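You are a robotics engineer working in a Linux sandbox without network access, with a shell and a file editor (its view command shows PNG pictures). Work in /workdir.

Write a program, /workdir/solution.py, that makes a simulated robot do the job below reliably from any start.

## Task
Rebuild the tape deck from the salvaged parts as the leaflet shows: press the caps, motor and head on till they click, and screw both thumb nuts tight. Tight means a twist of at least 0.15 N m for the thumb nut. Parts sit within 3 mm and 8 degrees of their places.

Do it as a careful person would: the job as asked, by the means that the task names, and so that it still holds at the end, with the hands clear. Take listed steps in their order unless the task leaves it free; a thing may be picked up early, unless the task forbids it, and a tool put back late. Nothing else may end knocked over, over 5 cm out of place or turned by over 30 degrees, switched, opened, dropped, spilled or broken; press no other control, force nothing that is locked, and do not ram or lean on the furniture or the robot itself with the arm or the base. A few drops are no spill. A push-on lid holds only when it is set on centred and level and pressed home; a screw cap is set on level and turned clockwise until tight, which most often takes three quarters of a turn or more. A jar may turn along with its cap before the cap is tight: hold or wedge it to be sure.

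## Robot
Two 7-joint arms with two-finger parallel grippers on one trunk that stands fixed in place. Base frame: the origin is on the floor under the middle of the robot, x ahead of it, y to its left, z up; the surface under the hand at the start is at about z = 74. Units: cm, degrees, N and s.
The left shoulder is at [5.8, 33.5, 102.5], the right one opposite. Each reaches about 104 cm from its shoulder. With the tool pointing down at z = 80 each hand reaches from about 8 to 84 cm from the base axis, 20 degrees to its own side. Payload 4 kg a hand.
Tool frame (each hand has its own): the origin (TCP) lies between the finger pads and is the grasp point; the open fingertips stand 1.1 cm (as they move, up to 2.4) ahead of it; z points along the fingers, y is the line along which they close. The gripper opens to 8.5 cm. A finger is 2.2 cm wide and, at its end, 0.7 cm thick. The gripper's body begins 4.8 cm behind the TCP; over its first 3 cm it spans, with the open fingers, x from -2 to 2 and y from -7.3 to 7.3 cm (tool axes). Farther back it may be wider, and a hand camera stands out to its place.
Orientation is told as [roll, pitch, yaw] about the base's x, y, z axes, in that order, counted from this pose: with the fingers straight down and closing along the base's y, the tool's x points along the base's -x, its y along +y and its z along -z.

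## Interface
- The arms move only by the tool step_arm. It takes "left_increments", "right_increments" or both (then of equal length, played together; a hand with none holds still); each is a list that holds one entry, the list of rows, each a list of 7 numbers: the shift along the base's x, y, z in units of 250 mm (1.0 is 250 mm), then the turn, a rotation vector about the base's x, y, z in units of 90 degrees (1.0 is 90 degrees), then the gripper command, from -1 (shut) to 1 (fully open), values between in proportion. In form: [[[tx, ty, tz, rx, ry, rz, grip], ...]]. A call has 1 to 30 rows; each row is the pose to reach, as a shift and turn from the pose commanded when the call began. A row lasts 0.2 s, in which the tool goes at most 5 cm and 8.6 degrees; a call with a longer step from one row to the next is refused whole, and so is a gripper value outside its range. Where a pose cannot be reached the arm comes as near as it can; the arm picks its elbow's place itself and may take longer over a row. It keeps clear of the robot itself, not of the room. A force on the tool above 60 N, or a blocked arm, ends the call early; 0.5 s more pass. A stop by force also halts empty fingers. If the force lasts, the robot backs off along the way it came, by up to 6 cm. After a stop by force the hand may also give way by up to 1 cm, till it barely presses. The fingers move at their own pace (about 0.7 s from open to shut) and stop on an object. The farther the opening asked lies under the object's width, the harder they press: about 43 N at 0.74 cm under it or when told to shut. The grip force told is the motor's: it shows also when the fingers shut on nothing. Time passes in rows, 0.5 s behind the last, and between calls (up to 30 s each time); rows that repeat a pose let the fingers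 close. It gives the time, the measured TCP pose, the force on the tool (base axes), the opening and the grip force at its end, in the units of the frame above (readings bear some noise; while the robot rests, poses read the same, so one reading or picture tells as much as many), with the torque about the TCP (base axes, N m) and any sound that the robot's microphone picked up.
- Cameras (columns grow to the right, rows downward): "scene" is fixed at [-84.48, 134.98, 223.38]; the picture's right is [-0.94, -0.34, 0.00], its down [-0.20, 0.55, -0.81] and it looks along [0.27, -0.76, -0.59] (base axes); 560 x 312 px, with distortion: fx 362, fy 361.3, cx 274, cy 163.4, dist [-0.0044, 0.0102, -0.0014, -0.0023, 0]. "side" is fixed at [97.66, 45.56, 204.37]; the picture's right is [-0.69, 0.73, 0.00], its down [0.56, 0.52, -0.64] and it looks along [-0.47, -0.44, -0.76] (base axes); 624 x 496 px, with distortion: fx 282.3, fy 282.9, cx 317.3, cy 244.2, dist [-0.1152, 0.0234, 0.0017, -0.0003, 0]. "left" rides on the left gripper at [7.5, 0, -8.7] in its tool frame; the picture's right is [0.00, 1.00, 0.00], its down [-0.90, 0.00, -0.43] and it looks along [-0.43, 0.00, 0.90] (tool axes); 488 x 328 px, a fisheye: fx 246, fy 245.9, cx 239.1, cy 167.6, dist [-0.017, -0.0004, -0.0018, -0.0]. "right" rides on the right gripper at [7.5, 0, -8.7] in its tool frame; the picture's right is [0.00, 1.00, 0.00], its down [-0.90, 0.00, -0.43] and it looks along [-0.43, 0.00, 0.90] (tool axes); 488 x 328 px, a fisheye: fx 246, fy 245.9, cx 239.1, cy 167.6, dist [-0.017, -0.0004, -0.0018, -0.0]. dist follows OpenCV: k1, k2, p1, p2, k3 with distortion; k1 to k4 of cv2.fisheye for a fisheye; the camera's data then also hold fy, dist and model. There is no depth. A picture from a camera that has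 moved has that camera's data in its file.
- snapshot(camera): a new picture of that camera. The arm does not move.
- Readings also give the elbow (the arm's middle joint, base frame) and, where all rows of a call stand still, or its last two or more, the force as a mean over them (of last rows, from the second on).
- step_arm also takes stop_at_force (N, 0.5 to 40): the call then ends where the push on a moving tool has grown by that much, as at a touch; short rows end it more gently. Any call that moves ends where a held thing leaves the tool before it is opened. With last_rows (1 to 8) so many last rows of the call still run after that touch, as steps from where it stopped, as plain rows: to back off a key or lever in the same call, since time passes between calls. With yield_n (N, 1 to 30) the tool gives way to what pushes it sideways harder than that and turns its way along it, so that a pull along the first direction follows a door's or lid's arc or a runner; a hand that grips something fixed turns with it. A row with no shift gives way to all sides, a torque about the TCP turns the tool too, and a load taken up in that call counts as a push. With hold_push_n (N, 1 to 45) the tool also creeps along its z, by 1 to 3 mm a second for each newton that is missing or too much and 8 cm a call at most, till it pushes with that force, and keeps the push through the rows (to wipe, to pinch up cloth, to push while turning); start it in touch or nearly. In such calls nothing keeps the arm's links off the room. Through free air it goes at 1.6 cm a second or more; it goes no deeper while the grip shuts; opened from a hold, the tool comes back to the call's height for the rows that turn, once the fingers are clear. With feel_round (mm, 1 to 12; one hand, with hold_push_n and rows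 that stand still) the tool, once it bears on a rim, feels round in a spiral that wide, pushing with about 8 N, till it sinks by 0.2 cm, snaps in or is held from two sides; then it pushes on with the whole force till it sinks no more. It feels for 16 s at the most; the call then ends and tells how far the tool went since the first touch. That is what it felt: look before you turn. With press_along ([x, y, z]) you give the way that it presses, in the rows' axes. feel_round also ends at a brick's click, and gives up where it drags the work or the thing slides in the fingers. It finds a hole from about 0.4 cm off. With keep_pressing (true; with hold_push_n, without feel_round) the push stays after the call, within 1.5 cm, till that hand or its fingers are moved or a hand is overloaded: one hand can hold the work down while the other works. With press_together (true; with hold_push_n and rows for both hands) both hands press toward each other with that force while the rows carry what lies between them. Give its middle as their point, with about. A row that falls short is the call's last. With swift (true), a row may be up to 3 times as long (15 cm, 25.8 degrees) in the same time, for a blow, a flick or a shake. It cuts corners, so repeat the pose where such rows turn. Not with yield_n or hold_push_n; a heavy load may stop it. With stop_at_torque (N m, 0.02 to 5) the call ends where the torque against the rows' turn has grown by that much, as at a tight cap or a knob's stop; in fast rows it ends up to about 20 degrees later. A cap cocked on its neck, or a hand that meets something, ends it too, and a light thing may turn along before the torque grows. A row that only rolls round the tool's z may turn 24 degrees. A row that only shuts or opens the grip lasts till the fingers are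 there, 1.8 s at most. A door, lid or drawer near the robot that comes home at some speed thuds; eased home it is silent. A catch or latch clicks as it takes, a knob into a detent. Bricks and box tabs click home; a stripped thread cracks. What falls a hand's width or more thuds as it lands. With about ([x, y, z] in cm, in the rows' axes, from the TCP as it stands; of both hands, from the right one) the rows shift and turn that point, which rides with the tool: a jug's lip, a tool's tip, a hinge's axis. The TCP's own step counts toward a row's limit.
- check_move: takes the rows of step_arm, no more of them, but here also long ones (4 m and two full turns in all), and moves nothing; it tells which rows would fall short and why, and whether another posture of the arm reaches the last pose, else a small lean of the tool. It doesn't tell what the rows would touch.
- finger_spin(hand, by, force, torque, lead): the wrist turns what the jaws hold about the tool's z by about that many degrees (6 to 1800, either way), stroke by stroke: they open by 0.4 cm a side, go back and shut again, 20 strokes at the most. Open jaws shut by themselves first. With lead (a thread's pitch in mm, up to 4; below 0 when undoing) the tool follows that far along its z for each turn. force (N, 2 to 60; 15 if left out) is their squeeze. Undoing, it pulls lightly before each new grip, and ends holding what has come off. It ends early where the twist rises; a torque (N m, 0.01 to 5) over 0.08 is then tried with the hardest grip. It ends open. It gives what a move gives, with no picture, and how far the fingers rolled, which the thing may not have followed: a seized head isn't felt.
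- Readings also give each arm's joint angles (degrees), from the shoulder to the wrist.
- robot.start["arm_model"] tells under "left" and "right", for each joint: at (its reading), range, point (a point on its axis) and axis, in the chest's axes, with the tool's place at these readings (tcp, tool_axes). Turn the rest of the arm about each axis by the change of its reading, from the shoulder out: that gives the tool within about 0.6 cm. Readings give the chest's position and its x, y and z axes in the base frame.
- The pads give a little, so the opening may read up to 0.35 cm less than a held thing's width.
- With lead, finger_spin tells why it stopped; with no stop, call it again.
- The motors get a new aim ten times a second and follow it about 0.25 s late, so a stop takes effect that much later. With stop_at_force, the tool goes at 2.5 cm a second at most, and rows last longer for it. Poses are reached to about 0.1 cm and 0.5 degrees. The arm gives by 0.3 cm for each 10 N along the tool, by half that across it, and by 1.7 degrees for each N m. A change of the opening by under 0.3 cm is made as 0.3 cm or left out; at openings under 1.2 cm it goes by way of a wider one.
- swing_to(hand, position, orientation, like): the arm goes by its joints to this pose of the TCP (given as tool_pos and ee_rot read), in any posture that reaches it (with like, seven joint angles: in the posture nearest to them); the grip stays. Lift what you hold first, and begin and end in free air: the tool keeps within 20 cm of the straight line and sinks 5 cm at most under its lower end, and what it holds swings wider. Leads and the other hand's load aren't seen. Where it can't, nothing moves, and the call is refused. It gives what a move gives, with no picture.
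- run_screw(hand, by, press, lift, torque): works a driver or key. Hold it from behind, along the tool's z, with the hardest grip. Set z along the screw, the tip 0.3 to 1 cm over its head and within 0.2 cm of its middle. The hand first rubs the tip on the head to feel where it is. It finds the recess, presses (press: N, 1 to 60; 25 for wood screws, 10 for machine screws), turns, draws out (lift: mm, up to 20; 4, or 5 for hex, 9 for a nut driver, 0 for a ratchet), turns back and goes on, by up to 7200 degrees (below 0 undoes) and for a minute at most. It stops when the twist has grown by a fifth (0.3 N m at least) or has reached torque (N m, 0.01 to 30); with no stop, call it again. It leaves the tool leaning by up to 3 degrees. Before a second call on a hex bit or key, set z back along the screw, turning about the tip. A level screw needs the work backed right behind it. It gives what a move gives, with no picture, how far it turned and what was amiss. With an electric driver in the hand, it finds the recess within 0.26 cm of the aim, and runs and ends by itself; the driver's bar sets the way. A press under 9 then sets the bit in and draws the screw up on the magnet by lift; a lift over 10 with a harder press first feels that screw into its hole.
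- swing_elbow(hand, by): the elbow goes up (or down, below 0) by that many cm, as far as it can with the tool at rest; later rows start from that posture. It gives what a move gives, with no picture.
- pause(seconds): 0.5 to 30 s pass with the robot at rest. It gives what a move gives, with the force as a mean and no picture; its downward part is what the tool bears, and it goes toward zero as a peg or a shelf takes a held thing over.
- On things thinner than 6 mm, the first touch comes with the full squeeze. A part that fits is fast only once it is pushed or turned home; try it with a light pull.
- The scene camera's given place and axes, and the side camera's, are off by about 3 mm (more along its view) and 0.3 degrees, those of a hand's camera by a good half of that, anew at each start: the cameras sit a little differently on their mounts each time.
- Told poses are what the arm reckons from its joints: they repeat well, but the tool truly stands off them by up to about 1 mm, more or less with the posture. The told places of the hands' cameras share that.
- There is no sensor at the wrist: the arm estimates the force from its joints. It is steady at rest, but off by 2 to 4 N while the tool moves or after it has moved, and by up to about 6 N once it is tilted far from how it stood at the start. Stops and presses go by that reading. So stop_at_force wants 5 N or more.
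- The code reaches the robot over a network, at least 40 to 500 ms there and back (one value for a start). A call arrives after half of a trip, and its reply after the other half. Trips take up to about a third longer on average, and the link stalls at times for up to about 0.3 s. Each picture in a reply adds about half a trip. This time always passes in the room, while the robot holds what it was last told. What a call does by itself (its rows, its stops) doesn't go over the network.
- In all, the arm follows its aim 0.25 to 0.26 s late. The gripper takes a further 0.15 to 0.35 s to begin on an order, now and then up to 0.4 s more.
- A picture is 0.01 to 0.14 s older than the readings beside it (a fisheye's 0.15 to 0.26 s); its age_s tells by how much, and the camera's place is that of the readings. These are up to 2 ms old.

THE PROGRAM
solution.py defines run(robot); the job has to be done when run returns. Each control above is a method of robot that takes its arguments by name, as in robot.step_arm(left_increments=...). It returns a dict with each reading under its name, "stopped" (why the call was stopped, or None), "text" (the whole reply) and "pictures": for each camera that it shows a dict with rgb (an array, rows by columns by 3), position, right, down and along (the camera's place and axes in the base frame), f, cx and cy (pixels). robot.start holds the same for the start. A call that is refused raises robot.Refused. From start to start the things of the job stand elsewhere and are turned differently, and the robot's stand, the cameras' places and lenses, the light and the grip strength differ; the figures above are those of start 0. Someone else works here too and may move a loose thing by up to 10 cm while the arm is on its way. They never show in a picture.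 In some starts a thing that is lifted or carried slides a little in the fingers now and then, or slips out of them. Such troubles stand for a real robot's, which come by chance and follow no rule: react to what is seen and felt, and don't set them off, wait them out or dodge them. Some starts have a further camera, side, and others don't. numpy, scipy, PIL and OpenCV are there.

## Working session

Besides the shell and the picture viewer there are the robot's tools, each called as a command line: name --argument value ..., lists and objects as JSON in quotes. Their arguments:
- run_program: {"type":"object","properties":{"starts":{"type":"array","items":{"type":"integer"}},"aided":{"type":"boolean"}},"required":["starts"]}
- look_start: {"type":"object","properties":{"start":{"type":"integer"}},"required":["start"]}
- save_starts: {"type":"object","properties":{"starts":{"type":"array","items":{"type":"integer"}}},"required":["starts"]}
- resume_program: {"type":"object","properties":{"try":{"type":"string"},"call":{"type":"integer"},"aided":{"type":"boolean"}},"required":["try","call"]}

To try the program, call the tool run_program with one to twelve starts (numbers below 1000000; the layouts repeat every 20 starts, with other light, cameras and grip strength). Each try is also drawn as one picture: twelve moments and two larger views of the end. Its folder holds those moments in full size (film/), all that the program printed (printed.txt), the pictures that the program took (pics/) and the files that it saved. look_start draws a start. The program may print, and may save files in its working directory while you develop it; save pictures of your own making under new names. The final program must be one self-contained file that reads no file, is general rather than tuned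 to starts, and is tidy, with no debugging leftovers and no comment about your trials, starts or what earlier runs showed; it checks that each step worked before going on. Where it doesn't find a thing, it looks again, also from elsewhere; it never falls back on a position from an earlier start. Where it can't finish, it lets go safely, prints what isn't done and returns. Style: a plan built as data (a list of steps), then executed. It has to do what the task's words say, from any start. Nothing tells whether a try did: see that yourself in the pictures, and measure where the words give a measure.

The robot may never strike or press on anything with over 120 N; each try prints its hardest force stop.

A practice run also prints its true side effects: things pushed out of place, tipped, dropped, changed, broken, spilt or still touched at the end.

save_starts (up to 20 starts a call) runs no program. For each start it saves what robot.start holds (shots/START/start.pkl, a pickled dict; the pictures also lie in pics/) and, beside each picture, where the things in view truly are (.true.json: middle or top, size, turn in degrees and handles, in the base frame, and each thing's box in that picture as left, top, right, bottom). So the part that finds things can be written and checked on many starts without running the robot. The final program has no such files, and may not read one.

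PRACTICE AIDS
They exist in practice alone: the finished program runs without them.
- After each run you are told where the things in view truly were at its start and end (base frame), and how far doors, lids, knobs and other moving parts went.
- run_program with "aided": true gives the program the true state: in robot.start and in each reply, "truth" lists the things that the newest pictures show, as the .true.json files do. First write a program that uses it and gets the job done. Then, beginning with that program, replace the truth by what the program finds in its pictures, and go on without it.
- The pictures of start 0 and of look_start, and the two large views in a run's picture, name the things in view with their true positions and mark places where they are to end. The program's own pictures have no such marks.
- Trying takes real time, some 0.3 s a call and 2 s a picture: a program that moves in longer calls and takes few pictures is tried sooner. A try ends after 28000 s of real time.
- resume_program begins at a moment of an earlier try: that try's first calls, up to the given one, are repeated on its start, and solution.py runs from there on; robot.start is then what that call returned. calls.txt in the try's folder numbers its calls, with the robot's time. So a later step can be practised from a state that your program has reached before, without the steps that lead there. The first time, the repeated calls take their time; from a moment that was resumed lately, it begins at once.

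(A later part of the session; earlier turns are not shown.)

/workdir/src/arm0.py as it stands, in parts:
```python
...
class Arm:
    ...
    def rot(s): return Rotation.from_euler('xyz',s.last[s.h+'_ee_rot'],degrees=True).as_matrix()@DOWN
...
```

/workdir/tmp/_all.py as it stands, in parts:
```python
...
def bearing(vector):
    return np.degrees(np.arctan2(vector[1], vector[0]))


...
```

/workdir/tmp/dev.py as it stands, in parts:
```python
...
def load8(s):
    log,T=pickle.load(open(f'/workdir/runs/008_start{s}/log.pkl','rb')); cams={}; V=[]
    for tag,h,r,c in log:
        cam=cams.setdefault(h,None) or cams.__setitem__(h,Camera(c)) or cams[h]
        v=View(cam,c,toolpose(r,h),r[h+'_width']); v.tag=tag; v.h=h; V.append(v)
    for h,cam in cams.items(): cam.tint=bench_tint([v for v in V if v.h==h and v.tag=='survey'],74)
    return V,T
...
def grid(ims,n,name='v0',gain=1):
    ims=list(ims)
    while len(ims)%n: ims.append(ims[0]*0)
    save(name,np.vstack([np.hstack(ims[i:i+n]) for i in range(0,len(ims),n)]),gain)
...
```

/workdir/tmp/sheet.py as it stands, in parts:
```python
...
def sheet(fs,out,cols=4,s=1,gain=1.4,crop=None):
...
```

```bash
cd /workdir && cat src/p2_view.py
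```

```text
# ---------------------------------------------------------------- pictures

def cast(eye, rays, solids):
    """Which face each ray meets first: 0 for none, else 1 + 3 * solid + axis of the face."""
    nearest = np.full(rays.shape[:-1], np.inf, np.float32)
    faces = np.zeros(rays.shape[:-1], np.int16)
    flat = rays.reshape(-1, 3).T
    for number, solid in enumerate(solids):
        origin = ((eye - solid.pose.pos) @ solid.pose.rot).astype(np.float32)
        way = (solid.pose.rot.T.astype(np.float32) @ flat).reshape(3, *nearest.shape)
        half = solid.half.astype(np.float32)
        with np.errstate(divide='ignore', invalid='ignore'):
            spans = {axis: (-origin[axis] / way[axis], half[axis] / np.abs(way[axis]))
                     for axis in ((2,) if solid.round else (0, 1, 2))}
            if solid.round:
                level = way[0] ** 2 + way[1] ** 2
                miss = origin[0] * way[1] - origin[1] * way[0]
                spans[0] = (-(origin[0] * way[0] + origin[1] * way[1]) / level,
                            np.sqrt(half[0] ** 2 * level - miss ** 2) / level)
            enter = np.max([middle - span for middle, span in spans.values()], axis=0)
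            leave = np.min([middle + span for middle, span in spans.values()], axis=0)
            hit = (enter < leave) & (enter > 0) & (enter < nearest)
            for axis, (middle, span) in spans.items():
                faces[hit & (middle - span == enter)] = 1 + 3 * number + axis
        nearest[hit] = enter[hit]
    return faces


def blur(image, sigma):
    return cv2.GaussianBlur(np.asarray(image, np.float32), (0, 0), sigma)


def grow(mask, pixels):
    shape = cv2.getStructuringElement(cv2.MORPH_ELLIPSE, (2 * pixels + 1,) * 2)
    return cv2.dilate(mask.astype(np.uint8), shape) > 0


def shrink(mask, pixels):
    return ~grow(~mask, pixels)


def peak(scores):
    return np.unravel_index(np.argmax(scores), scores.shape)


def lattice(half_x, half_y, step):
    """Level points round the origin; x grows with the rows and y with the columns."""
    x, y = (np.arange(-round(half / step), round(half / step) + 1) * step for half in (half_x, half_y))
    return np.stack(np.broadcast_arrays(x[:, None], y[None], 0.), -1)


class Camera:
    """A hand's fisheye, with the correction to its told mount and the tint that it gives the bench."""

    def __init__(self, picture):
        self.focal = np.array([picture['f'], picture['fy']])
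        self.centre = np.array([picture['cx'], picture['cy']])
        self.series = np.r_[np.array(picture['dist'])[3::-1], 1.]
        self.mount = np.zeros(6)
        self.tint = None
        rows, columns = picture['rgb'].shape[:2]
        offsets = (np.stack(np.meshgrid(np.arange(columns), np.arange(rows)), -1) - self.centre) / self.focal
        angle = bent = np.maximum(np.linalg.norm(offsets, axis=-1), 1e-9)
        for _ in range(6):
            angle = bent / np.polyval(self.series, angle ** 2)
        self.rays = np.dstack([offsets * (np.sin(angle) / bent)[..., None], np.cos(angle)]).astype(np.float32)
        self.lit = bent * self.focal[0] < columns / 2 - 8

    def pixels(self, local):
        off = np.maximum(np.hypot(local[..., 0], local[..., 1]), 1e-9)
        angle = np.arctan2(off, local[..., 2])
        scale = angle * np.polyval(self.series, np.minimum(angle, 1.6) ** 2) / off
        return local[..., :2] * scale[..., None] * self.focal + self.centre


class View:
    """One picture from a hand camera, with the tool's pose and opening when it was taken."""

    def __init__(self, camera, picture, tool, opening):
        self.camera, self.tool, self.opening = camera, tool, opening
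        self.rgb = np.asarray(picture['rgb'], np.float32)
        axes = np.array([picture['right'], picture['down'], picture['along']]).T
        self.told = Pose(np.array(picture['position'], float), Rotation.from_matrix(axes).as_matrix())

    @property
    def pose(self):
        mount = self.camera.mount
        return self.told @ Pose(mount[:3], turn(mount[3:], 1))

    @property
    def eye(self):
        return self.pose.pos

    def pixels(self, points):
        return self.camera.pixels(self.pose.inverse()(points))

    def rays(self, window=np.s_[:, :]):
        return self.camera.rays[window] @ self.pose.rot.T.astype(np.float32)

    def on_level(self, window, z):
        """Where the rays of some pixels meet the height z."""
        rays = self.rays(window)
        return self.eye + rays * ((z - self.eye[2]) / np.minimum(rays[..., 2:], -1e-3))

    def sample(self, image, points, smooth=cv2.INTER_LINEAR):
        at = self.pixels(points).astype(np.float32)
        return cv2.remap(np.asarray(image, np.float32), at[..., 0], at[..., 1], smooth)

    def window(self, points, margin):
        at = self.pixels(points).reshape(-1, 2)
        size = self.rgb.shape[1::-1]
        low = np.clip(at.min(0) - margin, 0, size).astype(int)
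        high = np.clip(at.max(0) + margin + 1, 0, size).astype(int)
        return np.s_[low[1]:high[1], low[0]:high[0]]

    def outline(self, solids):
        """The pixels that these solids cover."""
        covered = np.zeros(self.rgb.shape[:2], bool)
        for solid in solids:
            corners = solid.corners()
            window = self.window((corners[:, None] + corners[None]) / 2, 5)
            if covered[window].size:
                covered[window] |= cast(self.eye, self.rays(window), [solid]) > 0
        return covered

    @cached_property
    def clear(self):
        """The pixels that show the room, not the gripper or the lens's rim."""
        lit = self.camera.lit.copy()
        lit[[0, -1]] = False
        return lit & ~grow(self.outline(placed(finger_solids(self.opening), self.tool)), 3)

    def sees(self, point):
        return self.sample(self.clear, np.reshape(point, (1, -1, 3)))[0] > .99

    @cached_property
    def colour(self):
        """Log brightness, red to green and blue to green."""
        red, green, blue = np.log(blur(self.rgb, .8) + 4).transpose(2, 0, 1)
        return np.dstack([green, red - green, blue - green])

    @cached_property
    def tone(self):
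        """The colour relative to that of the bare bench round about."""
        bench = self.clear & (np.linalg.norm(self.colour[..., 1:] - self.camera.tint, axis=-1) < .07)
        usual = np.r_[np.median(self.colour[bench, 0]) if bench.any() else 4.6, self.camera.tint]
        bench = shrink(bench & (np.abs(self.colour[..., 0] - usual[0]) < .7), 2)
        near = blur(self.colour * bench[..., None], 10) + .01 * usual
        return (self.colour - near / (blur(bench, 10) + .01)[..., None]).astype(np.float32)

    @cached_property
    def bare(self):
        """The pixels that look like the bare bench."""
        light, red, blue = self.tone.transpose(2, 0, 1)
        return self.clear & (np.hypot(red, blue) < .085) & (light > -.6) & (light < .3)


def bench_tint(views, z):
    """The commonest tint of what lies below the camera."""
    tints = np.concatenate([view.colour[view.clear & (view.rays()[..., 2] < -.6)
                                        & (view.on_level(np.s_[:, :], z)[..., 0] > 25)][:, 1:]
                            for view in views])
    counts, red, blue = np.histogram2d(*tints.T, bins=200, range=[(-1, 1)] * 2)
    row, column = peak(blur(counts, 1.5))
    return np.array([red[row], blue[column]]) + .005


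# ---------------------------------------------------------------- finding the chassis

def mark_shade(points, marks):
    """1 where the plate's marks are, 0 elsewhere."""
    dx = points[..., 0, None] - marks[:, 0]
    dy = np.maximum(np.abs(points[..., 1, None] - marks[:, 1]) - marks[:, 2], 0)
    edge = np.hypot(dx, dy) - np.where(marks[:, 2] > 0, .175, .225)
    return np.clip(.5 - edge.min(-1) / .2, 0, 1).astype(np.float32)


def match_plate(view, guess):
    """Lays the pattern of marks and sockets over one view near a guess; gives (likeness, pose)."""
    step, slack = .1, 20
    face = lattice(8, 12.5, step)
    pattern = mark_shade(face, MARKS)
    for socket in CHASSIS[2:4]:
        depth = socket._replace(half=socket.half + 9 * UP).distance(face)
        pattern[(depth < 0) & (depth > -.4)] = 1
    pattern = blur(pattern, 1) - blur(pattern, 6)
    light, best = view.colour[..., 0], (0., guess)
    for yaw in np.r_[-6:7:1.5, 174:187:1.5]:
        pose = guess @ Pose(np.zeros(3), turn(UP, yaw))
        points = pose(lattice(8 + slack * step, 12.5 + slack * step, step))
        plate = view.sample(light, points)
        dark = np.clip(blur(plate, 6) - plate, -.1, .3) * shrink(view.sample(view.clear, points) > .99, 6)
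        scores = cv2.matchTemplate(dark.astype(np.float32), pattern, cv2.TM_CCOEFF_NORMED)
        row, column = peak(scores)
        if scores[row, column] > best[0]:
            best = (scores[row, column], Pose(pose([(row - slack) * step, (column - slack) * step, 0]), pose.rot))
    return best


def find_marks(view, deck):
    """The marks that a view shows near where the chassis's pose puts them: (point, pixel) pairs."""
    step, slack, found = .04, 9, []
    light = view.rgb.mean(-1)
    for x, y, long in MARKS:
        patch = deck(lattice(.48 + slack * step, .48 + long + slack * step, step) + (x, y, 0))
        if not view.sees(patch[::8, ::8]).all():
            continue
        shade = blur(mark_shade(lattice(.48, .48 + long, step), np.array([(0, 0, long)])), 1.2)
        scores = cv2.matchTemplate(view.sample(light, patch, cv2.INTER_CUBIC), -shade, cv2.TM_CCOEFF_NORMED)
        row, column = peak(scores)
        if scores[row, column] < .82 or not (0 < row < 2 * slack and 0 < column < 2 * slack):
            continue
        lines = scores[row - 1:row + 2, column], scores[row, column - 1:column + 2]
        fine = [(a - c) / (2 * (a - 2 * b + c)) for a, b, c in lines]
        off = (np.array([row, column]) + fine - slack) * step
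        found.append(((x, y, 0), view.pixels(deck([x + off[0], y + off[1], 0]))))
    return found


def calibrate(sightings, deck, height_doubt):
    """Fits the chassis's pose and the camera's mount to (view, marks) pairs; gives the pose, or None."""
    sightings = [(view, *map(np.array, zip(*marks))) for view, marks in sightings if len(marks) >= 6]
    if len(sightings) < 4:
        return None
    camera = sightings[0][0].camera
    doubt = np.r_[.16, .16, .3, .17, .17, .17, 9, 9, height_doubt, .1, .1, 9, [.02] * 3 * len(sightings)]

    def moved(values):
        return Pose(deck.pos + values[6:9], turn(values[9:12], 1) @ deck.rot)

    def misfit(values):
        camera.mount = values[:6]
        errors = [view.pixels(moved(values)(points) + wobble) - pixels
                  for (view, points, pixels), wobble in zip(sightings, values[12:].reshape(-1, 3))]
        errors = np.concatenate(errors).ravel() / .25
        return np.r_[errors / (1 + errors ** 2 / 4) ** .25, values / doubt]

    fit = least_squares(misfit, np.r_[camera.mount, np.zeros(len(doubt) - 6)])
    camera.mount = fit.x[:6]
    camera.err=np.median(np.abs(fit.fun[:-len(doubt)]))*.25*1.48; camera.tilt=fit.x[9:]
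    if np.median(np.abs(fit.fun[:-len(doubt)])) > 1.5:
        return None
    return Pose(moved(fit.x).pos, turn(UP, bearing(moved(fit.x).rot[:, 0])))
```

```bash
cd /workdir && cat src/p3_find.py; cat tmp/dev.py; cat src/arm0.py; cat src/e0.py
```

```text
# ---------------------------------------------------------------- finding the parts

def refine(view, kind, pose, freedoms, around=()):
    """Moves a part's model along the given freedoms till its edges lie on those of the picture.

    A freedom is a (shift, turn) pair: a small step, with the turn about the part's middle.
    """
    fine = 3
    window = view.window(np.concatenate([solid.corners() for solid in placed(kind.solids, pose)]), 6)
    picture, clear = view.rgb[window], view.clear[window]
    if clear.sum() < 30:
        return pose
    size = picture.shape[1::-1]
    rays = cv2.resize(view.rays(window), None, fx=fine, fy=fine)
    around = [solid for solid in around if solid.distance(pose.pos) < kind.radius + 5]

    def moved(amounts):
        shift, spin = np.tensordot(amounts, np.array(freedoms), 1)
        middle, rot = pose(UP * kind.length / 2), turn(spin, 1)
        return Pose(middle + shift + rot @ (pose.pos - middle), rot @ pose.rot)

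    def shares(amounts, labels=None):
        faces = cast(view.eye, rays, placed(kind.solids, moved(amounts)) + around)
        labels = np.unique(faces) if labels is None else labels
        masks = [cv2.resize((faces == label).astype(np.float32), size, interpolation=cv2.INTER_AREA)
                 for label in labels]
        return np.array([blur(mask, .8) for mask in masks])[..., None], labels

    amounts = np.zeros(len(freedoms))
    for _ in range(9):
        share, labels = shares(amounts)
        pure = share ** 4 * clear[..., None] + 1e-5 * share
        colours = np.array([blur(picture * weight, 2.5) / (blur(weight, 2.5)[..., None] + 1e-12) for weight in pure])
        error = picture - (share * colours).sum(0)
        slopes = np.array([((shares(amounts + step, labels)[0] - shares(amounts - step, labels)[0]) * colours).sum(0) / 2
                           for step in np.eye(len(freedoms))])
        weight = (clear / (20 + blur((error ** 2).sum(-1), 2)))[..., None]
        normal = np.tensordot(slopes * weight, slopes, ([1, 2, 3],) * 2) + .05 * np.eye(len(freedoms))
        step = np.linalg.solve(normal, np.tensordot(slopes * weight, error, 3))
        amounts += np.clip(1.3 * step, -3, 3)
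        if np.abs(step).max() < .08:
            break
    return moved(amounts)


def sliding(kind, pose):
    """The freedoms of a part that rests on a level surface."""
    still = np.zeros(3)
    freedoms = [(.04 * X, still), (.04 * Y, still)]
    if not kind.solids[0].round or abs(pose.rot[2, 2]) < .99:
        freedoms.append((still, UP * 2.5 / max(kind.solids[0].half[0], kind.length / 2)))
    return freedoms


# Each material's tone against the bench: mean and spread of (brightness, red, blue).
MATERIALS = {
    'black': ((-.88, .09, .10), (.28, .09, .09)), 'hole': ((-.80, .17, .00), (.45, .16, .28)),
    'white': ((.28, .15, .04), (.35, .05, .05)), 'cream': ((.30, .18, -.04), (.30, .05, .05)),
    'steel': ((.10, .15, .04), (.60, .07, .07)), 'brass': ((.10, .31, -.46), (.50, .10, .17)),
    'yellow': ((.15, .27, -.88), (.45, .09, .28)), 'red': ((-.80, 1.0, .03), (.40, .45, .12)),
    'green': ((-.26, -.48, -.33), (.35, .22, .16)), 'blue': ((-.42, -.10, .47), (.30, .17, .22)),
}


@dataclass(eq=False)
class Part:
    kind: Kind
    pose: Pose
    seen_from: float = 99.          # distance of the look that placed it

    @property
    def middle(self):
        return self.pose(UP * self.kind.length / 2)

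    @property
    def lean(self):
        """Degrees by which its axis is off the upright."""
        return np.degrees(np.arccos(np.clip(self.pose.rot[2, 2], -1, 1)))

    @property
    def solids(self):
        return placed(self.kind.solids, self.pose)


def profile(kind):
    """The corners (radius, height) of a part's section."""
    return np.array([(solid.half[1], solid.pose.pos[2] + end * solid.half[2])
                     for solid in kind.solids if solid.side != 'hole' for end in (-1, 1)])


def resting(kind, spot, z, heading=0., lean=0.):
    """The pose of a part whose middle is over the spot, leaning toward the heading, on a level at z."""
    rot = turn(UP, heading) @ turn(Y, lean)
    sine, cosine = np.sin(np.radians(lean)), np.cos(np.radians(lean))
    origin = np.array([*spot[:2], 0.]) - rot[:, 2] * kind.length / 2
    origin[2] = z - (profile(kind) @ (-sine, cosine)).min()
    return Pose(origin, rot)


def leans(kind, fallen):
    """The angles off the upright at which a part may be found."""
    if not fallen:
        return [0., 90.] if kind.lies else [0.]
    widest = profile(kind)[profile(kind)[:, 0] == kind.radius][:, 1].max()
    radius, top = profile(kind)[-1]
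    on_hub = 90 + np.degrees(np.arctan2(kind.radius - radius, top - widest))
    found = [0., 90.] if widest > 1 or kind.lies else [0.]
    found += [on_hub] if kind.radius - radius > .5 and top - widest > .9 else []
    return found + ([] if kind in (PINCH, GUIDE, MOTOR) else [180.])


class Evidence:
    """How well each material fits the pixels of a view round a spot."""

    def __init__(self, view, usable, centre, reach):
        self.view, self.centre = view, centre
        box = block(2 * reach, 2 * reach, -1.5, 2.5).at(Pose(centre))
        self.window = view.window(box.corners(), 2)
        self.scale = view.camera.focal[0] / np.linalg.norm(centre - view.eye)
        self.slack = int(1.5 * self.scale) + 2
        self.rays, self.usable = view.rays(self.window), usable[self.window]
        self.bare = view.bare[self.window]
        tone = view.tone[self.window]
        self.fits = {name: np.exp(-(((tone - mean) / spread) ** 2).sum(-1) / 2)
                     for name, (mean, spread) in MATERIALS.items()}

    def layers(self, part):
        """The part's picture as (mask, score of each pixel) for each face."""
        solids = part.solids
        faces = cast(self.view.eye, self.rays, solids)
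        for label in np.unique(faces[faces > 0]):
            solid, axis = solids[(label - 1) // 3], (label - 1) % 3
            material = solid.end if axis == 2 else solid.side
            faces_up = abs(solid.pose.rot[2, axis]) > .7 if axis == 2 or not solid.round else False
            mirrors_bench = material in ('steel', 'brass') and not faces_up
            score = np.where(self.bare, -.15 if mirrors_bench else -1., .15 + self.fits[material])
            yield faces == label, score * self.usable

    def best_shift(self, part):
        """Slides the part over the picture; gives (score in square cm, the part at its best place)."""
        layers = list(self.layers(part))
        if not layers:
            return 0., part
        rows, columns = np.nonzero(np.any([mask for mask, _ in layers], axis=0))
        top, bottom, left, right, pad = rows.min(), rows.max() + 1, columns.min(), columns.max() + 1, self.slack
        total = sum(cv2.matchTemplate(np.pad(score, pad)[top:bottom + 2 * pad, left:right + 2 * pad].astype(np.float32),
                                      mask[top:bottom, left:right].astype(np.float32), cv2.TM_CCORR)
                    for mask, score in layers)
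        row, column = peak(total)
        u, v = self.view.pixels(part.middle)
        size = np.array(self.view.rgb.shape[:2]) - 1
        pixels = np.clip(np.round([(v, u), (v + row - pad, u + column - pad)]), 0, size).astype(int)
        before, after = self.view.on_level(tuple(pixels.T), part.middle[2])
        return total[row, column] / self.scale ** 2, Part(part.kind, part.pose.shifted(after - before))

    def judge(self, part):
        """The share of the part that is in view, its mean score and how bare its surroundings are."""
        layers = list(self.layers(part))
        if not layers:
            return 0., 0., 0.
        mask = np.any([mask for mask, _ in layers], axis=0)
        ring = grow(mask, 6) & ~grow(mask, 3) & self.usable
        shown = max((mask & self.usable).sum(), 1)
        return (shown / mask.sum(), sum(score[mask].sum() for mask, score in layers) / shown,
                self.bare[ring].mean() if ring.any() else 0.)


def identify(view, usable, centre, level, kinds, fallen):
    """The part that explains a blob best, or None."""
    evidence = Evidence(view, usable, centre, 4.6)
    guesses = [Part(kind, resting(kind, centre, level, heading, lean))
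               for kind in kinds for lean in leans(kind, kind in fallen)
               for heading in (range(0, 360, 20) if lean % 180 else (0, 30, 60) if kind is HEAD else (0,))]
    ranked = sorted(map(evidence.best_shift, guesses), key=lambda pair: -pair[0])
    ranked = [evidence.best_shift(part) for _, part in ranked[:4]]
    score, part = max(ranked, key=lambda pair: pair[0])
    shown, fit, alone = evidence.judge(part)
    part.seen_from = np.linalg.norm(part.middle - view.eye) / max(shown, .1) ** 2
    part.dbg=(round(score,1),round(shown,2),round(fit,2),round(alone,2),[(p.kind.name,round(s,1)) for s,p in sorted(ranked,key=lambda x:-x[0]) if p.kind is not part.kind][:1])
    identify.last=part
    return part if shown > .55 and fit > .3 and alone > .5 else None


class BenchMap:
    """A map from above of where the bare bench has been seen, and of what stands tall on it."""
    STEP = .25
    CORNER = np.array([5., -95.])
    SHAPE = (480, 720)

    def __init__(self):
        cells = np.indices(self.SHAPE).transpose(1, 2, 0)
        self.points = np.dstack([cells * self.STEP + self.CORNER, np.zeros(self.SHAPE)])
        self.bare = np.zeros(self.SHAPE, bool)
        self.surface = self.room = self.inland = None

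    def at(self, layer, points):
        cells = np.round((np.asarray(points)[..., :2] - self.CORNER) / self.STEP).astype(int)
        cells = np.clip(cells, 0, np.array(self.SHAPE) - 1)
        return layer[cells[..., 0], cells[..., 1]]

    def spread(self, mask):
        """Distance of each cell from the mask."""
        return cv2.distanceTransform((~mask).astype(np.uint8), cv2.DIST_L2, 5) * self.STEP

    def add(self, view, level):
        self.bare |= view.sample(shrink(view.bare, 1), self.points + level * UP) > .9

    def settle(self, known=()):
        """Works out the bench's extent and the distance to tall things other than the known ones."""
        _, labels, stats, _ = cv2.connectedComponentsWithStats(grow(shrink(self.bare, 2), 2).astype(np.uint8))
        bare = labels == 1 + np.argmax(stats[1:, cv2.CC_STAT_AREA])
        self.surface = self.spread(self.spread(bare) > 4.5) > 4.4
        extent = np.zeros(self.SHAPE, np.uint8)
        cv2.fillConvexPoly(extent, cv2.convexHull(cv2.findNonZero(bare.astype(np.uint8))), 1)
        for solid in known:
            self.surface |= solid.distance(self.points + solid.pose.pos[2] * UP) < 2.5
        tall = (extent > 0) & ~self.surface
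        tall = self.spread(self.spread(~tall) > 2) <= 2
        self.room = self.spread(tall)
        self.inland = self.spread(~self.surface)
import sys,pickle,glob,json,time
src=''.join(open(f).read() for f in sorted(glob.glob('/workdir/src/p[0-9]_*.py')))
open('/workdir/tmp/_all.py','w').write(src)
from _all import *
np.set_printoptions(precision=2,suppress=True,linewidth=170)
DOWN=np.diag([-1.,1,-1])
def toolpose(r,h): return Pose(np.array(r[h+'_tool_pos'],float),Rotation.from_euler('xyz',r[h+'_ee_rot'],degrees=True).as_matrix()@DOWN)
def load8(s):
    log,T=pickle.load(open(f'/workdir/runs/008_start{s}/log.pkl','rb')); cams={}; V=[]
    for tag,h,r,c in log:
        cam=cams.setdefault(h,None) or cams.__setitem__(h,Camera(c)) or cams[h]
        v=View(cam,c,toolpose(r,h),r[h+'_width']); v.tag=tag; v.h=h; V.append(v)
    for h,cam in cams.items(): cam.tint=bench_tint([v for v in V if v.h==h and v.tag=='survey'],74)
    return V,T
def save(name,rgb,gain=1): cv2.imwrite('/workdir/tmp/'+name+'.png',np.clip(np.asarray(rgb,float)[:,:,::-1]*gain,0,255).astype(np.uint8))
def grid(ims,n,name='v0',gain=1):
    ims=list(ims)
    while len(ims)%n: ims.append(ims[0]*0)
    save(name,np.vstack([np.hstack(ims[i:i+n]) for i in range(0,len(ims),n)]),gain)
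NAME={'idler gear':IDLER,'reel table':REEL,'reel cap':REEL_CAP,'loading motor':MOTOR,'cam gear':CAM,'capstan flywheel':FLYWHEEL,'audio head':HEAD,'pinch roller':PINCH,'guide roller':GUIDE,'lower drum':LOWER_DRUM,'upper drum':UPPER_DRUM,'drum cap':DRUM_CAP,'cross brace':BRACE,'thumb nut':NUT}
def truepose(t):
    k=NAME[t['name']]; R=turn(UP,t['yaw'])@turn(Y,t['tilt']); c=np.array(t['centre'],float)
    if t['tilt']==90 and c[2]<76: c[2]=74+k.radius
    if t['tilt']==0 and t['foot_top_z'][0]==74: c[2]=74+k.length/2
    return k,Pose(c-R[:,2]*k.length/2,R)
def calib8(s):
    V,T=load8(s); C=np.array([t for t in T if t['name']=='cross brace'][0]['centre'])-[10.5,29,-.8]; D={}
    for h in ('left','right'):
        vs=[v for v in V if v.h==h and (v.tag=='cal' or v.tag=='survey')]
        D[h]=calibrate([(v,find_marks(v,match_plate(v,Pose(C))[1])) for v in vs],Pose(C),.03)
    return V,T,D,C
def overlay(v,solids,centre,half=3.5,size=240,label='',gain=1.4):
    u=v.pixels(centre); r=half*246/np.linalg.norm(centre-v.eye); g=np.linspace(r,-r,size)
    U,W=np.meshgrid(u[0]+g,u[1]+g); U=U.astype(np.float32); W=W.astype(np.float32)
    im=np.clip(cv2.remap(v.rgb,U,W,cv2.INTER_CUBIC)*gain,0,255)
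    f=cast(v.eye,cv2.remap(v.rays(),U,W,cv2.INTER_LINEAR),solids); e=(f!=np.roll(f,1,0))|(f!=np.roll(f,1,1)); e&=((np.indices(e.shape)//2).sum(0)%3==0)
    im[e]=(255,0,255); im=np.ascontiguousarray(im.astype(np.uint8)); cv2.putText(im,label,(3,12),0,.42,(255,255,0),1); return im
import numpy as np, cv2
from scipy.spatial.transform import Rotation
DOWN = np.diag([-1.0, 1.0, -1.0])
def turn(axis, deg):
    return cv2.Rodrigues(np.asarray(axis, float) * np.radians(deg))[0]
def attitude(yaw, tilt=0.0):
    return turn((0,0,1), yaw) @ turn((0,1,0), tilt) @ DOWN
def wrap(a): return (a + 180.0) % 360.0 - 180.0
class Chain:
    def __init__(s, m, chest):
        s.at=np.array(m['at']); s.rng=np.array(m['range']); s.pt=np.array(m['point'])+chest
        s.ax=np.array(m['axis']); s.ax/=np.linalg.norm(s.ax,axis=1)[:,None]; s.tcp=np.array(m['tcp'])+chest; s.R=np.array(m['tool_axes']).T
    def fk(s,q):
        R=np.eye(3); t=np.zeros(3); P=[];A=[]
        for p,a,d in zip(s.pt,s.ax,q-s.at):
            P.append(R@p+t); A.append(R@a); r=turn(a,d); t=t+R@(p-r@p); R=R@r
        return R@s.tcp+t,R@s.R,np.array(P),np.array(A)
    def ik(s,p,R):
        w=p-31*R[:,2]-s.pt[1]
        q=np.array([np.degrees(np.arctan2(w[1],w[0]))*s.ax[0,2],35,0,75,0,70,0.])
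        r=s.fk(q)[1]; a=s.fk(q)[3][6]
        q[6]=np.degrees(np.arctan2(np.cross(r[:,1],R[:,1])@a,r[:,1]@R[:,1]))
        free=[0,1,3,4,5,6]
        for _ in range(40):
            t,r,P,A=s.fk(q); e=np.r_[p-t,30*Rotation.from_matrix(R@r.T).as_rotvec()]
            if np.linalg.norm(e)<.05:
                return wrap(q)
            J=np.c_[np.cross(A,t-P),30*A].T[:,free]
            q[free]+=np.clip(np.degrees(np.linalg.solve(J.T@J+np.eye(6),J.T@e)),-25,25); q[3]=max(q[3],3)
class Arm:
    def __init__(s,robot,h):
        s.r=robot; s.h=h; s.last=robot.start; s.grip=1.; s.chain=Chain(robot.start['arm_model'][h],np.array(robot.start['chest position']))
    @property
    def pos(s): return np.array(s.last[s.h+'_tool_pos'],float)
    @property
    def rot(s): return Rotation.from_euler('xyz',s.last[s.h+'_ee_rot'],degrees=True).as_matrix()@DOWN
    @property
    def q(s): return np.array(s.last[s.h+'_joint angles'])
    def angles(s):
        R=s.rot; yaw=np.degrees(np.arctan2(-R[0,1],R[1,1])); z=turn((0,0,1),-yaw)@R[:,2]
        return yaw,np.degrees(np.arctan2(-z[0],-z[2]))
    def rows(s,rows,**kw):
        s.last=s.r.step_arm(**{s.h+'_increments':[[[float(x) for x in r] for r in rows]]},**kw); return s.last
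    def go(s,p,yaw=None,tilt=0.,step=4.,hold=2,**kw):
        p=np.array(p,float); y0,t0=s.angles()
        if yaw is None: yaw=y0
        q=s.chain.ik(p,attitude(yaw,tilt)); dy=wrap(yaw-y0)
        if q is not None: dy+=360*round(((q[6]-s.q[6])*np.sign(s.chain.ax[6,2])-dy)/360)
        p0=s.pos; n=int(np.ceil(max(np.linalg.norm(p-p0)/step,np.hypot(dy,tilt-t0)/7.5,1e-6)))
        W=[(p0+(p-p0)*k/n,attitude(y0+dy*k/n,t0+(tilt-t0)*k/n)) for k in range(1,n+1)]; W+=W[-1:]*hold
        pb,Rb=s.pos,s.rot
        while W:
            w,W=W[:18] if len(W)>22 else W,W[18:] if len(W)>22 else []
            s.rows([[*(a-pb)/25,*Rotation.from_matrix(R@Rb.T).as_rotvec(degrees=True)/90,s.grip] for a,R in w],**kw); pb,Rb=w[-1]
        return s.last
    def swing(s,p,yaw,tilt=0.):
        q=s.chain.ik(np.array(p,float),attitude(yaw,tilt))
        s.last=s.r.swing_to(hand=s.h,position=[float(x) for x in p],orientation=[0.,float(tilt),float(wrap(yaw))],like=[float(x) for x in q]); return q
    def snap(s): return s.r.snapshot(camera=s.h)

def gw(w): return float(np.clip(w/8.5*2-1,-1,1))
def extra(L): return [l for l in L['text'].split('\n') if not l.startswith(('left_','right_','chest','t:','stopped in row')) and 'joints allow' not in l]
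def show(a,tag):
    L=a.last; print(tag,np.round(a.pos,2),'F',np.round(L[a.h+'_force'],1),'M',np.round(L[a.h+'_moment'],2),'w',L[a.h+'_width'],'t',L['t'],(L['stopped'] or '')[:60],extra(L))
def grip(a,w):
    a.grip=gw(w); a.rows([[0,0,0,0,0,0,a.grip]]*2)
def down(a,z,f=6,dz=.25,**kw):
    n=max(1,int(np.ceil((a.pos[2]-z)/dz))); d=z-a.pos[2]; n=min(n,28)
    a.rows([[0,0,d*k/n/25,0,0,0,a.grip] for k in list(range(1,n+1))+[n]],stop_at_force=f,**kw)
def ext(w): return 2.42-(5.7-np.sqrt(5.7**2-(w/2-.6)**2))
def still(a,n,**kw): a.rows([[0,0,0,0,0,0,a.grip]]*n,**kw)
class Spy:
    def __init__(s,r): s.r=r; s.start=r.start; s.Refused=r.Refused; s.n=0
    def __getattr__(s,k):
        def f(**kw):
            L=getattr(s.r,k)(**kw)
            if k!='snapshot':
                s.n+=1; e=[l for l in extra(L) if not l.startswith('stops so far')]
                if e or L['stopped'] and 'as much as was asked' not in L['stopped']: print('   #',s.n,k,L['stopped'],e,[x for x in L if not x.startswith(('left_','right_','chest'))])
            return L
        return f
```

```bash
cd /workdir && ls start0/pics runs/008_start0 runs/008_start0/pics | head -80; cat solution.py | tail -60; cat tmp/sheet.py tmp/v.py
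```

```text
runs/008_start0:
calls.txt
film
film.png
log.pkl
pics
printed.txt
solution.py

runs/008_start0/pics:
000_left.json
000_left.png
000_right.json
000_right.png
000_scene.json
000_scene.png
000_side.json
000_side.png
005_left.json
005_left.png
007_left.json
007_left.png
010_left.json
010_left.png
012_left.json
012_left.png
015_left.json
015_left.png
017_left.json
017_left.png
020_left.json
020_left.png
024_left.json
024_left.png
030_left.json
030_left.png
034_left.json
034_left.png
039_left.json
039_left.png
044_left.json
044_left.png
049_left.json
049_left.png
054_left.json
054_left.png
059_right.json
059_right.png
061_right.json
061_right.png
063_right.json
063_right.png
066_right.json
066_right.png
068_right.json
068_right.png
071_right.json
071_right.png
074_right.json
074_right.png
079_right.json
079_right.png
084_right.json
084_right.png
088_right.json
088_right.png
093_right.json
093_right.png
098_right.json
098_right.png
102_right.json
102_right.png

start0/pics:
000_left.json
000_left.png
000_right.json
000_right.png
000_scene.json
000_scene.png
    a.rows([[0,0,d*k/n/25,0,0,0,a.grip] for k in list(range(1,n+1))+[n]],stop_at_force=f,**kw)
def ext(w): return 2.42-(5.7-np.sqrt(5.7**2-(w/2-.6)**2))
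def still(a,n,**kw): a.rows([[0,0,0,0,0,0,a.grip]]*n,**kw)
class Spy:
    def __init__(s,r): s.r=r; s.start=r.start; s.Refused=r.Refused; s.n=0
    def __getattr__(s,k):
        def f(**kw):
            L=getattr(s.r,k)(**kw)
            if k!='snapshot':
                s.n+=1; e=[l for l in extra(L) if not l.startswith('stops so far')]
                if e or L['stopped'] and 'as much as was asked' not in L['stopped']: print('   #',s.n,k,L['stopped'],e,[x for x in L if not x.startswith(('left_','right_','chest'))])
            return L
        return f
def run(robot):
    robot=Spy(robot)
    A={h:Arm(robot,h) for h in ('left','right')}
    for h,s in (('left',1),('right',-1)): A[h].swing([40,s*45,108],s*90)
    Z=76.62
    def where(name,xy):
        T=[t for t in a.snap()['truth'] if t['name']==name]
        if not T: return np.array(xy)
        p=np.array(min(T,key=lambda t:np.hypot(*(np.array(t['centre'][:2])-xy)))['centre'][:2])
        return p if np.hypot(*(p-xy))<11 and not (abs(p-C)<[8.5,13]).all() else np.array(xy)
    def pick(name,xy,w,tip,yaw,z0=74):
        grip(a,w+1.6); a.go([*a.pos[:2],88]); a.go([*xy,88],yaw); a.go([*xy,82]); xy=where(name,xy); a.go([*xy,82])
        z=z0+tip+ext(w); a.go([*xy,z],step=1.5); grip(a,0); show(a,name+' held'); a.go([*xy,88],step=2); a.snap(); return z-z0
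    def put(name,h,pin,top,base,yaw,f=12):
        P=C+pin; a.go([*P,88],yaw); a.go([*P,Z+h+top+.5],yaw,step=2); a.snap(); zf=Z+h+base
        down(a,zf-.6,f,.2); show(a,f'{name} above {a.pos[2]-zf:.2f}')
        if a.pos[2]>Z+h+top-.25:
            still(a,3,hold_push_n=10,feel_round=4); show(a,f'{name} felt {a.pos[2]-zf:.2f}')
            down(a,zf-.6,f,.2); show(a,f'{name} above {a.pos[2]-zf:.2f}')
        return zf
    def press(w,wp,top):
        grip(a,w+1.); p=a.pos; z=Z+top+ext(wp); a.go([*p[:2],z+1.5],step=2); a.snap(); grip(a,wp); down(a,z-.5,6,.12); show(a,f'touch {a.pos[2]-z:.2f}')
        for f in (15,25,35,45):
            still(a,8,hold_push_n=f); show(a,f'press {f} {a.pos[2]-z:.2f}')
        a.go([*p[:2],z+1],step=1); down(a,z-.5,6,.12); show(a,f'touch {a.pos[2]-z:.2f}'); a.go([*p[:2],z+3],step=1)
        a.snap()
    def release(w):
        grip(a,w+1.); a.go([*a.pos[:2],88],step=2); a.snap()
    def stand(name,xy,az,w,L,spot,yaw2):
        grip(a,w+1.6); a.go([*a.pos[:2],88]); a.go([*xy,88],az); a.go([*xy,84],az,-30); a.snap()
        R=attitude(az,-30); c=np.array([*xy,74+w/2]); d=ext(w)-.5*w/2 if w<2 else ext(w)-.6
        a.go(c-R[:,2]*(d+3),az,-30);a.go(c-R[:,2]*d,az,-30,step=1); grip(a,0); show(a,name+' held'); a.snap()
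        a.go(a.pos+[0,0,10],az,-30); R=attitude(yaw2,60); c=np.array([*spot,74+L/2]); a.go(c-R[:,2]*d+[0,0,10],yaw2,60); a.snap()
        a.go(c-R[:,2]*d+[0,0,1],yaw2,60,step=2); down(a,a.pos[2]-1.6,6,.12); show(a,f'{name} stood {a.pos[2]-(c-R[:,2]*d)[2]:.2f} {a.q}'); a.snap()
        grip(a,w+1.5); a.go(a.pos-R[:,2]*4,yaw2,60,step=1.5); a.snap(); a.go([*a.pos[:2],88],yaw2,60); a.go([*spot,88],yaw2,0)
    a=A['left']; C=np.array([52.0,.1])
    h=pick('reel table',(55.4,27.1),2.2,1.,90); put('reel',h,(-4,6.2),3.15,0,90); release(2.2)
    h=pick('reel cap',(47.9,27.1),1.6,.2,90); zf=put('rcap',h,(-4,6.2),3.15,2.2,90); press(1.6,0,3.5); release(1.6)
    stand('motor',(33.9,12.6),-95,2.5,3.6,(42,28),90)
    h=pick('loading motor',(42,28),2.5,1.2,90); zf=put('motor',h,(0,10.6),.7,0,0); press(2.5,.9,2.8); release(2.5)
    a.go([40,45,108],90)
    a=A['right']; C=np.array([52.02,.12])
    h=pick('lower drum',(43.9,-23.5),5.4,.3,-90); put('ld',h,(4.4,.5),4.45,0,-90,20); release(5.4)
    h=pick('upper drum',(35.6,1.1),5.4,.3,-90); put('ud',h,(4.4,.5),4.45,1.8,-90,20); release(5.4)
    h=pick('drum cap',(37.3,-15.9),2.2,.2,0); zf=put('dcap',h,(4.4,.5),4.45,3.4,-90); press(2.2,0,4.8); release(2.2)
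    stand('head',(67.5,-5),-84,1.6,2.6,(43,-24),-90)
    h=pick('audio head',(43,-24),1.6,1.0,-90); zf=put('head',h,(6.2,-4.9),.7,0,-90); press(1.6,0,2.6); release(1.6)
import sys,glob,cv2,numpy as np
def sheet(fs,out,cols=4,s=1,gain=1.4,crop=None):
    ims=[]
    for f in fs:
        im=cv2.imread(f)
        if crop: im=im[crop[1]:crop[3],crop[0]:crop[2]]
        im=cv2.resize(cv2.rotate(im,cv2.ROTATE_180),None,fx=s,fy=s,interpolation=cv2.INTER_CUBIC); im=np.clip(im*gain,0,255).astype(np.uint8)
        cv2.putText(im,f.split('/')[-1][:-4],(3,im.shape[0]-5),0,.5,(255,255,255),1); ims.append(im)
    while len(ims)%cols: ims.append(ims[0]*0)
    cv2.imwrite('/workdir/tmp/'+out+'.png',np.vstack([np.hstack(ims[i:i+cols]) for i in range(0,len(ims),cols)]))
from dev import *
import _all
ims=[]
for s in (0,6,13,15):
    V,T,D,C=calib8(s); B=BenchMap(); t=time.time()
    for v in V:
        if v.tag=='survey': B.add(v,74)
    B.settle([BOARD.at(D['left'])]); print(time.time()-t)
    im=np.zeros(B.SHAPE+(3,)); im[B.surface]=(60,90,60); im[B.bare]=(100,160,100); im[B.room==0]=(200,50,50)
    for t in T: cv2.circle(im,tuple(int(x) for x in ((t['centre'][:2]-B.CORNER)/B.STEP)[::-1]),4,(255,255,0),-1)
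    ims.append(im[::-1,::-1])
grid(ims,2)
```

View /workdir/start0/pics/000_side.png

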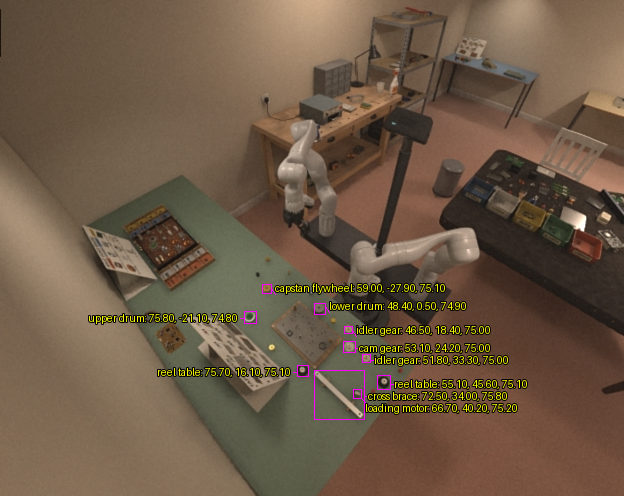

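```bash
cd /workdir/tmp && cat > v.py <<'E'
from dev import *
V,T=load8(0)
for v in V: print(v.h,v.tag,v.tool.pos,round(bearing(v.tool.rot[:,1])-90),v.opening)
grid([v.rgb[::-1,::-1] for v in V if v.tag=='survey'][:12],3,gain=1.3)
E
python3 v.py
```

```text
left survey [64.05 36.98 97.97] 90 8.53
left survey [63.99 20.97 98.04] -270 8.53
left survey [64.01  5.03 98.05] 90 8.53
left cal [63.98  4.99 85.98] 0 8.53
left cal [61.98  7.03 85.93] -270 8.53
left cal [59.09  5.01 86.11] -180 8.53
left cal [56.94  4.99 85.94] 90 8.53
left near [46.5  18.46 81.97] 90 8.53
left near [55.08 45.56 82.03] 90 8.53
left near [51.83 33.35 81.96] 90 8.53
left near [53.08 24.19 82.01] -270 8.53
left near [66.7  40.09 81.97] 90 8.53
left near [48.38 10.13 82.  ] 90 8.53
left near [45.94 48.13 81.98] -270 8.53
right survey [ 64.08 -27.02  98.04] -90 8.53
right survey [ 63.91 -10.98  97.93] -90 8.53
right survey [63.96  3.75 97.96] -90 8.53
right cal [63.99  4.98 86.05] 0 8.53
right cal [61.99  3.1  86.04] -90 8.53
right cal [59.03  4.91 85.91] -180 8.53
right cal [56.97  5.03 86.02] -90 8.53
right near [ 46.6  -16.97  81.93] -90 8.53
right near [ 43.99 -26.15  81.98] -90 8.53
right near [ 58.97 -27.94  81.98] -90 8.53
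right near [ 56.85 -37.98  82.02] -90 8.53
right near [48.34  0.44 81.94] -90 8.53
right near [44.63 -8.69 82.01] -90 8.53
```

View /workdir/tmp/v0.png

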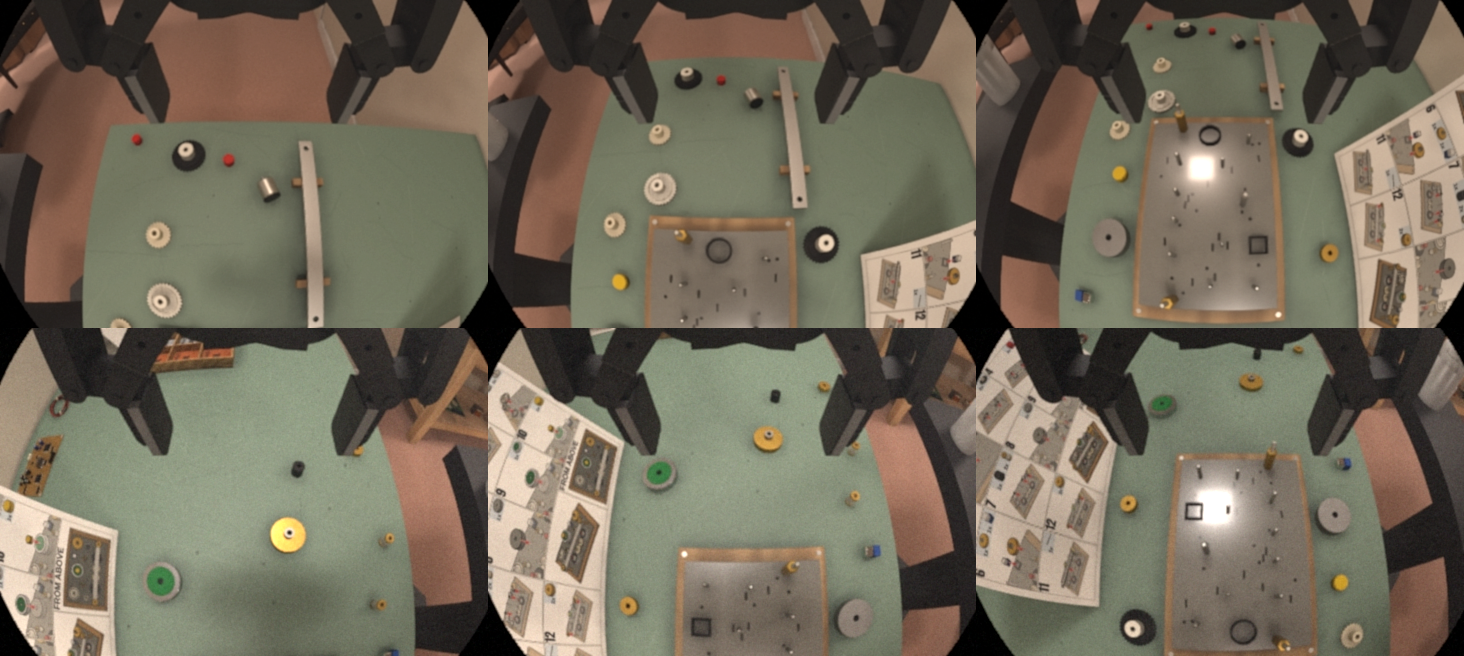

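```bash
cd /workdir/tmp && python3 -c "
from sheet import *
sheet([f'/workdir/shots/{s}/pics/000_right.png' for s in range(20)],'v0',5,.6,1.2)
" ; ls /workdir/shots/0 /workdir/shots/0/pics; cat /workdir/shots/0/pics/000_left.true.json | head -c 1200
```

```text
/workdir/shots/0:
pics
start.pkl

/workdir/shots/0/pics:
000_left.json
000_left.png
000_left.true.json
000_right.json
000_right.png
000_right.true.json
000_scene.json
000_scene.png
000_scene.true.json
000_side.json
000_side.png
000_side.true.json
{"time_s": 0.0, "things": [{"name": "reel table", "centre": [75.7, 16.1, 75.1], "size": [5.0, 5.0, 2.2], "yaw": -100.0, "tilt": 0, "foot_top_z": [74.0, 76.2], "box": [205, 216, 231, 237]}, {"name": "idler gear", "centre": [46.5, 18.4, 75.0], "size": [3.4, 3.4, 2.0], "yaw": -99.0, "tilt": 0, "foot_top_z": [74.0, 76.0], "box": [215, 71, 238, 94]}, {"name": "guide roller", "centre": [46.6, -17.0, 75.2], "size": [1.5, 1.5, 2.4], "yaw": 2.0, "tilt": 0, "foot_top_z": [74.0, 76.4], "box": [46, 95, 59, 106]}, {"name": "reel table", "centre": [55.1, 45.6, 75.1], "size": [5.0, 5.0, 2.2], "yaw": 100.0, "tilt": 0, "foot_top_z": [74.0, 76.2], "box": [358, 121, 383, 150]}, {"name": "idler gear", "centre": [51.8, 33.3, 75.0], "size": [3.4, 3.4, 2.0], "yaw": 48.0, "tilt": 0, "foot_top_z": [74.0, 76.0], "box": [303, 104, 325, 126]}, {"name": "guide roller", "centre": [44.1, -26.2, 75.2], "size": [1.5, 1.5, 2.4], "yaw": 83.0, "tilt": 0, "foot_top_z": [74.0, 76.4], "box": [19, 90, 31, 101]}, {"name": "cam gear", "centre": [53.1, 24.2, 75.0], "size": [4.6, 4.6, 2.1], "yaw": 92.0, "tilt": 0, "foot_top_z": [74.0, 76.1], "box": [247, 106, 276, 136]}, {"name": "capstan flywheel", "centre": [59.0, -27.9, 7
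```

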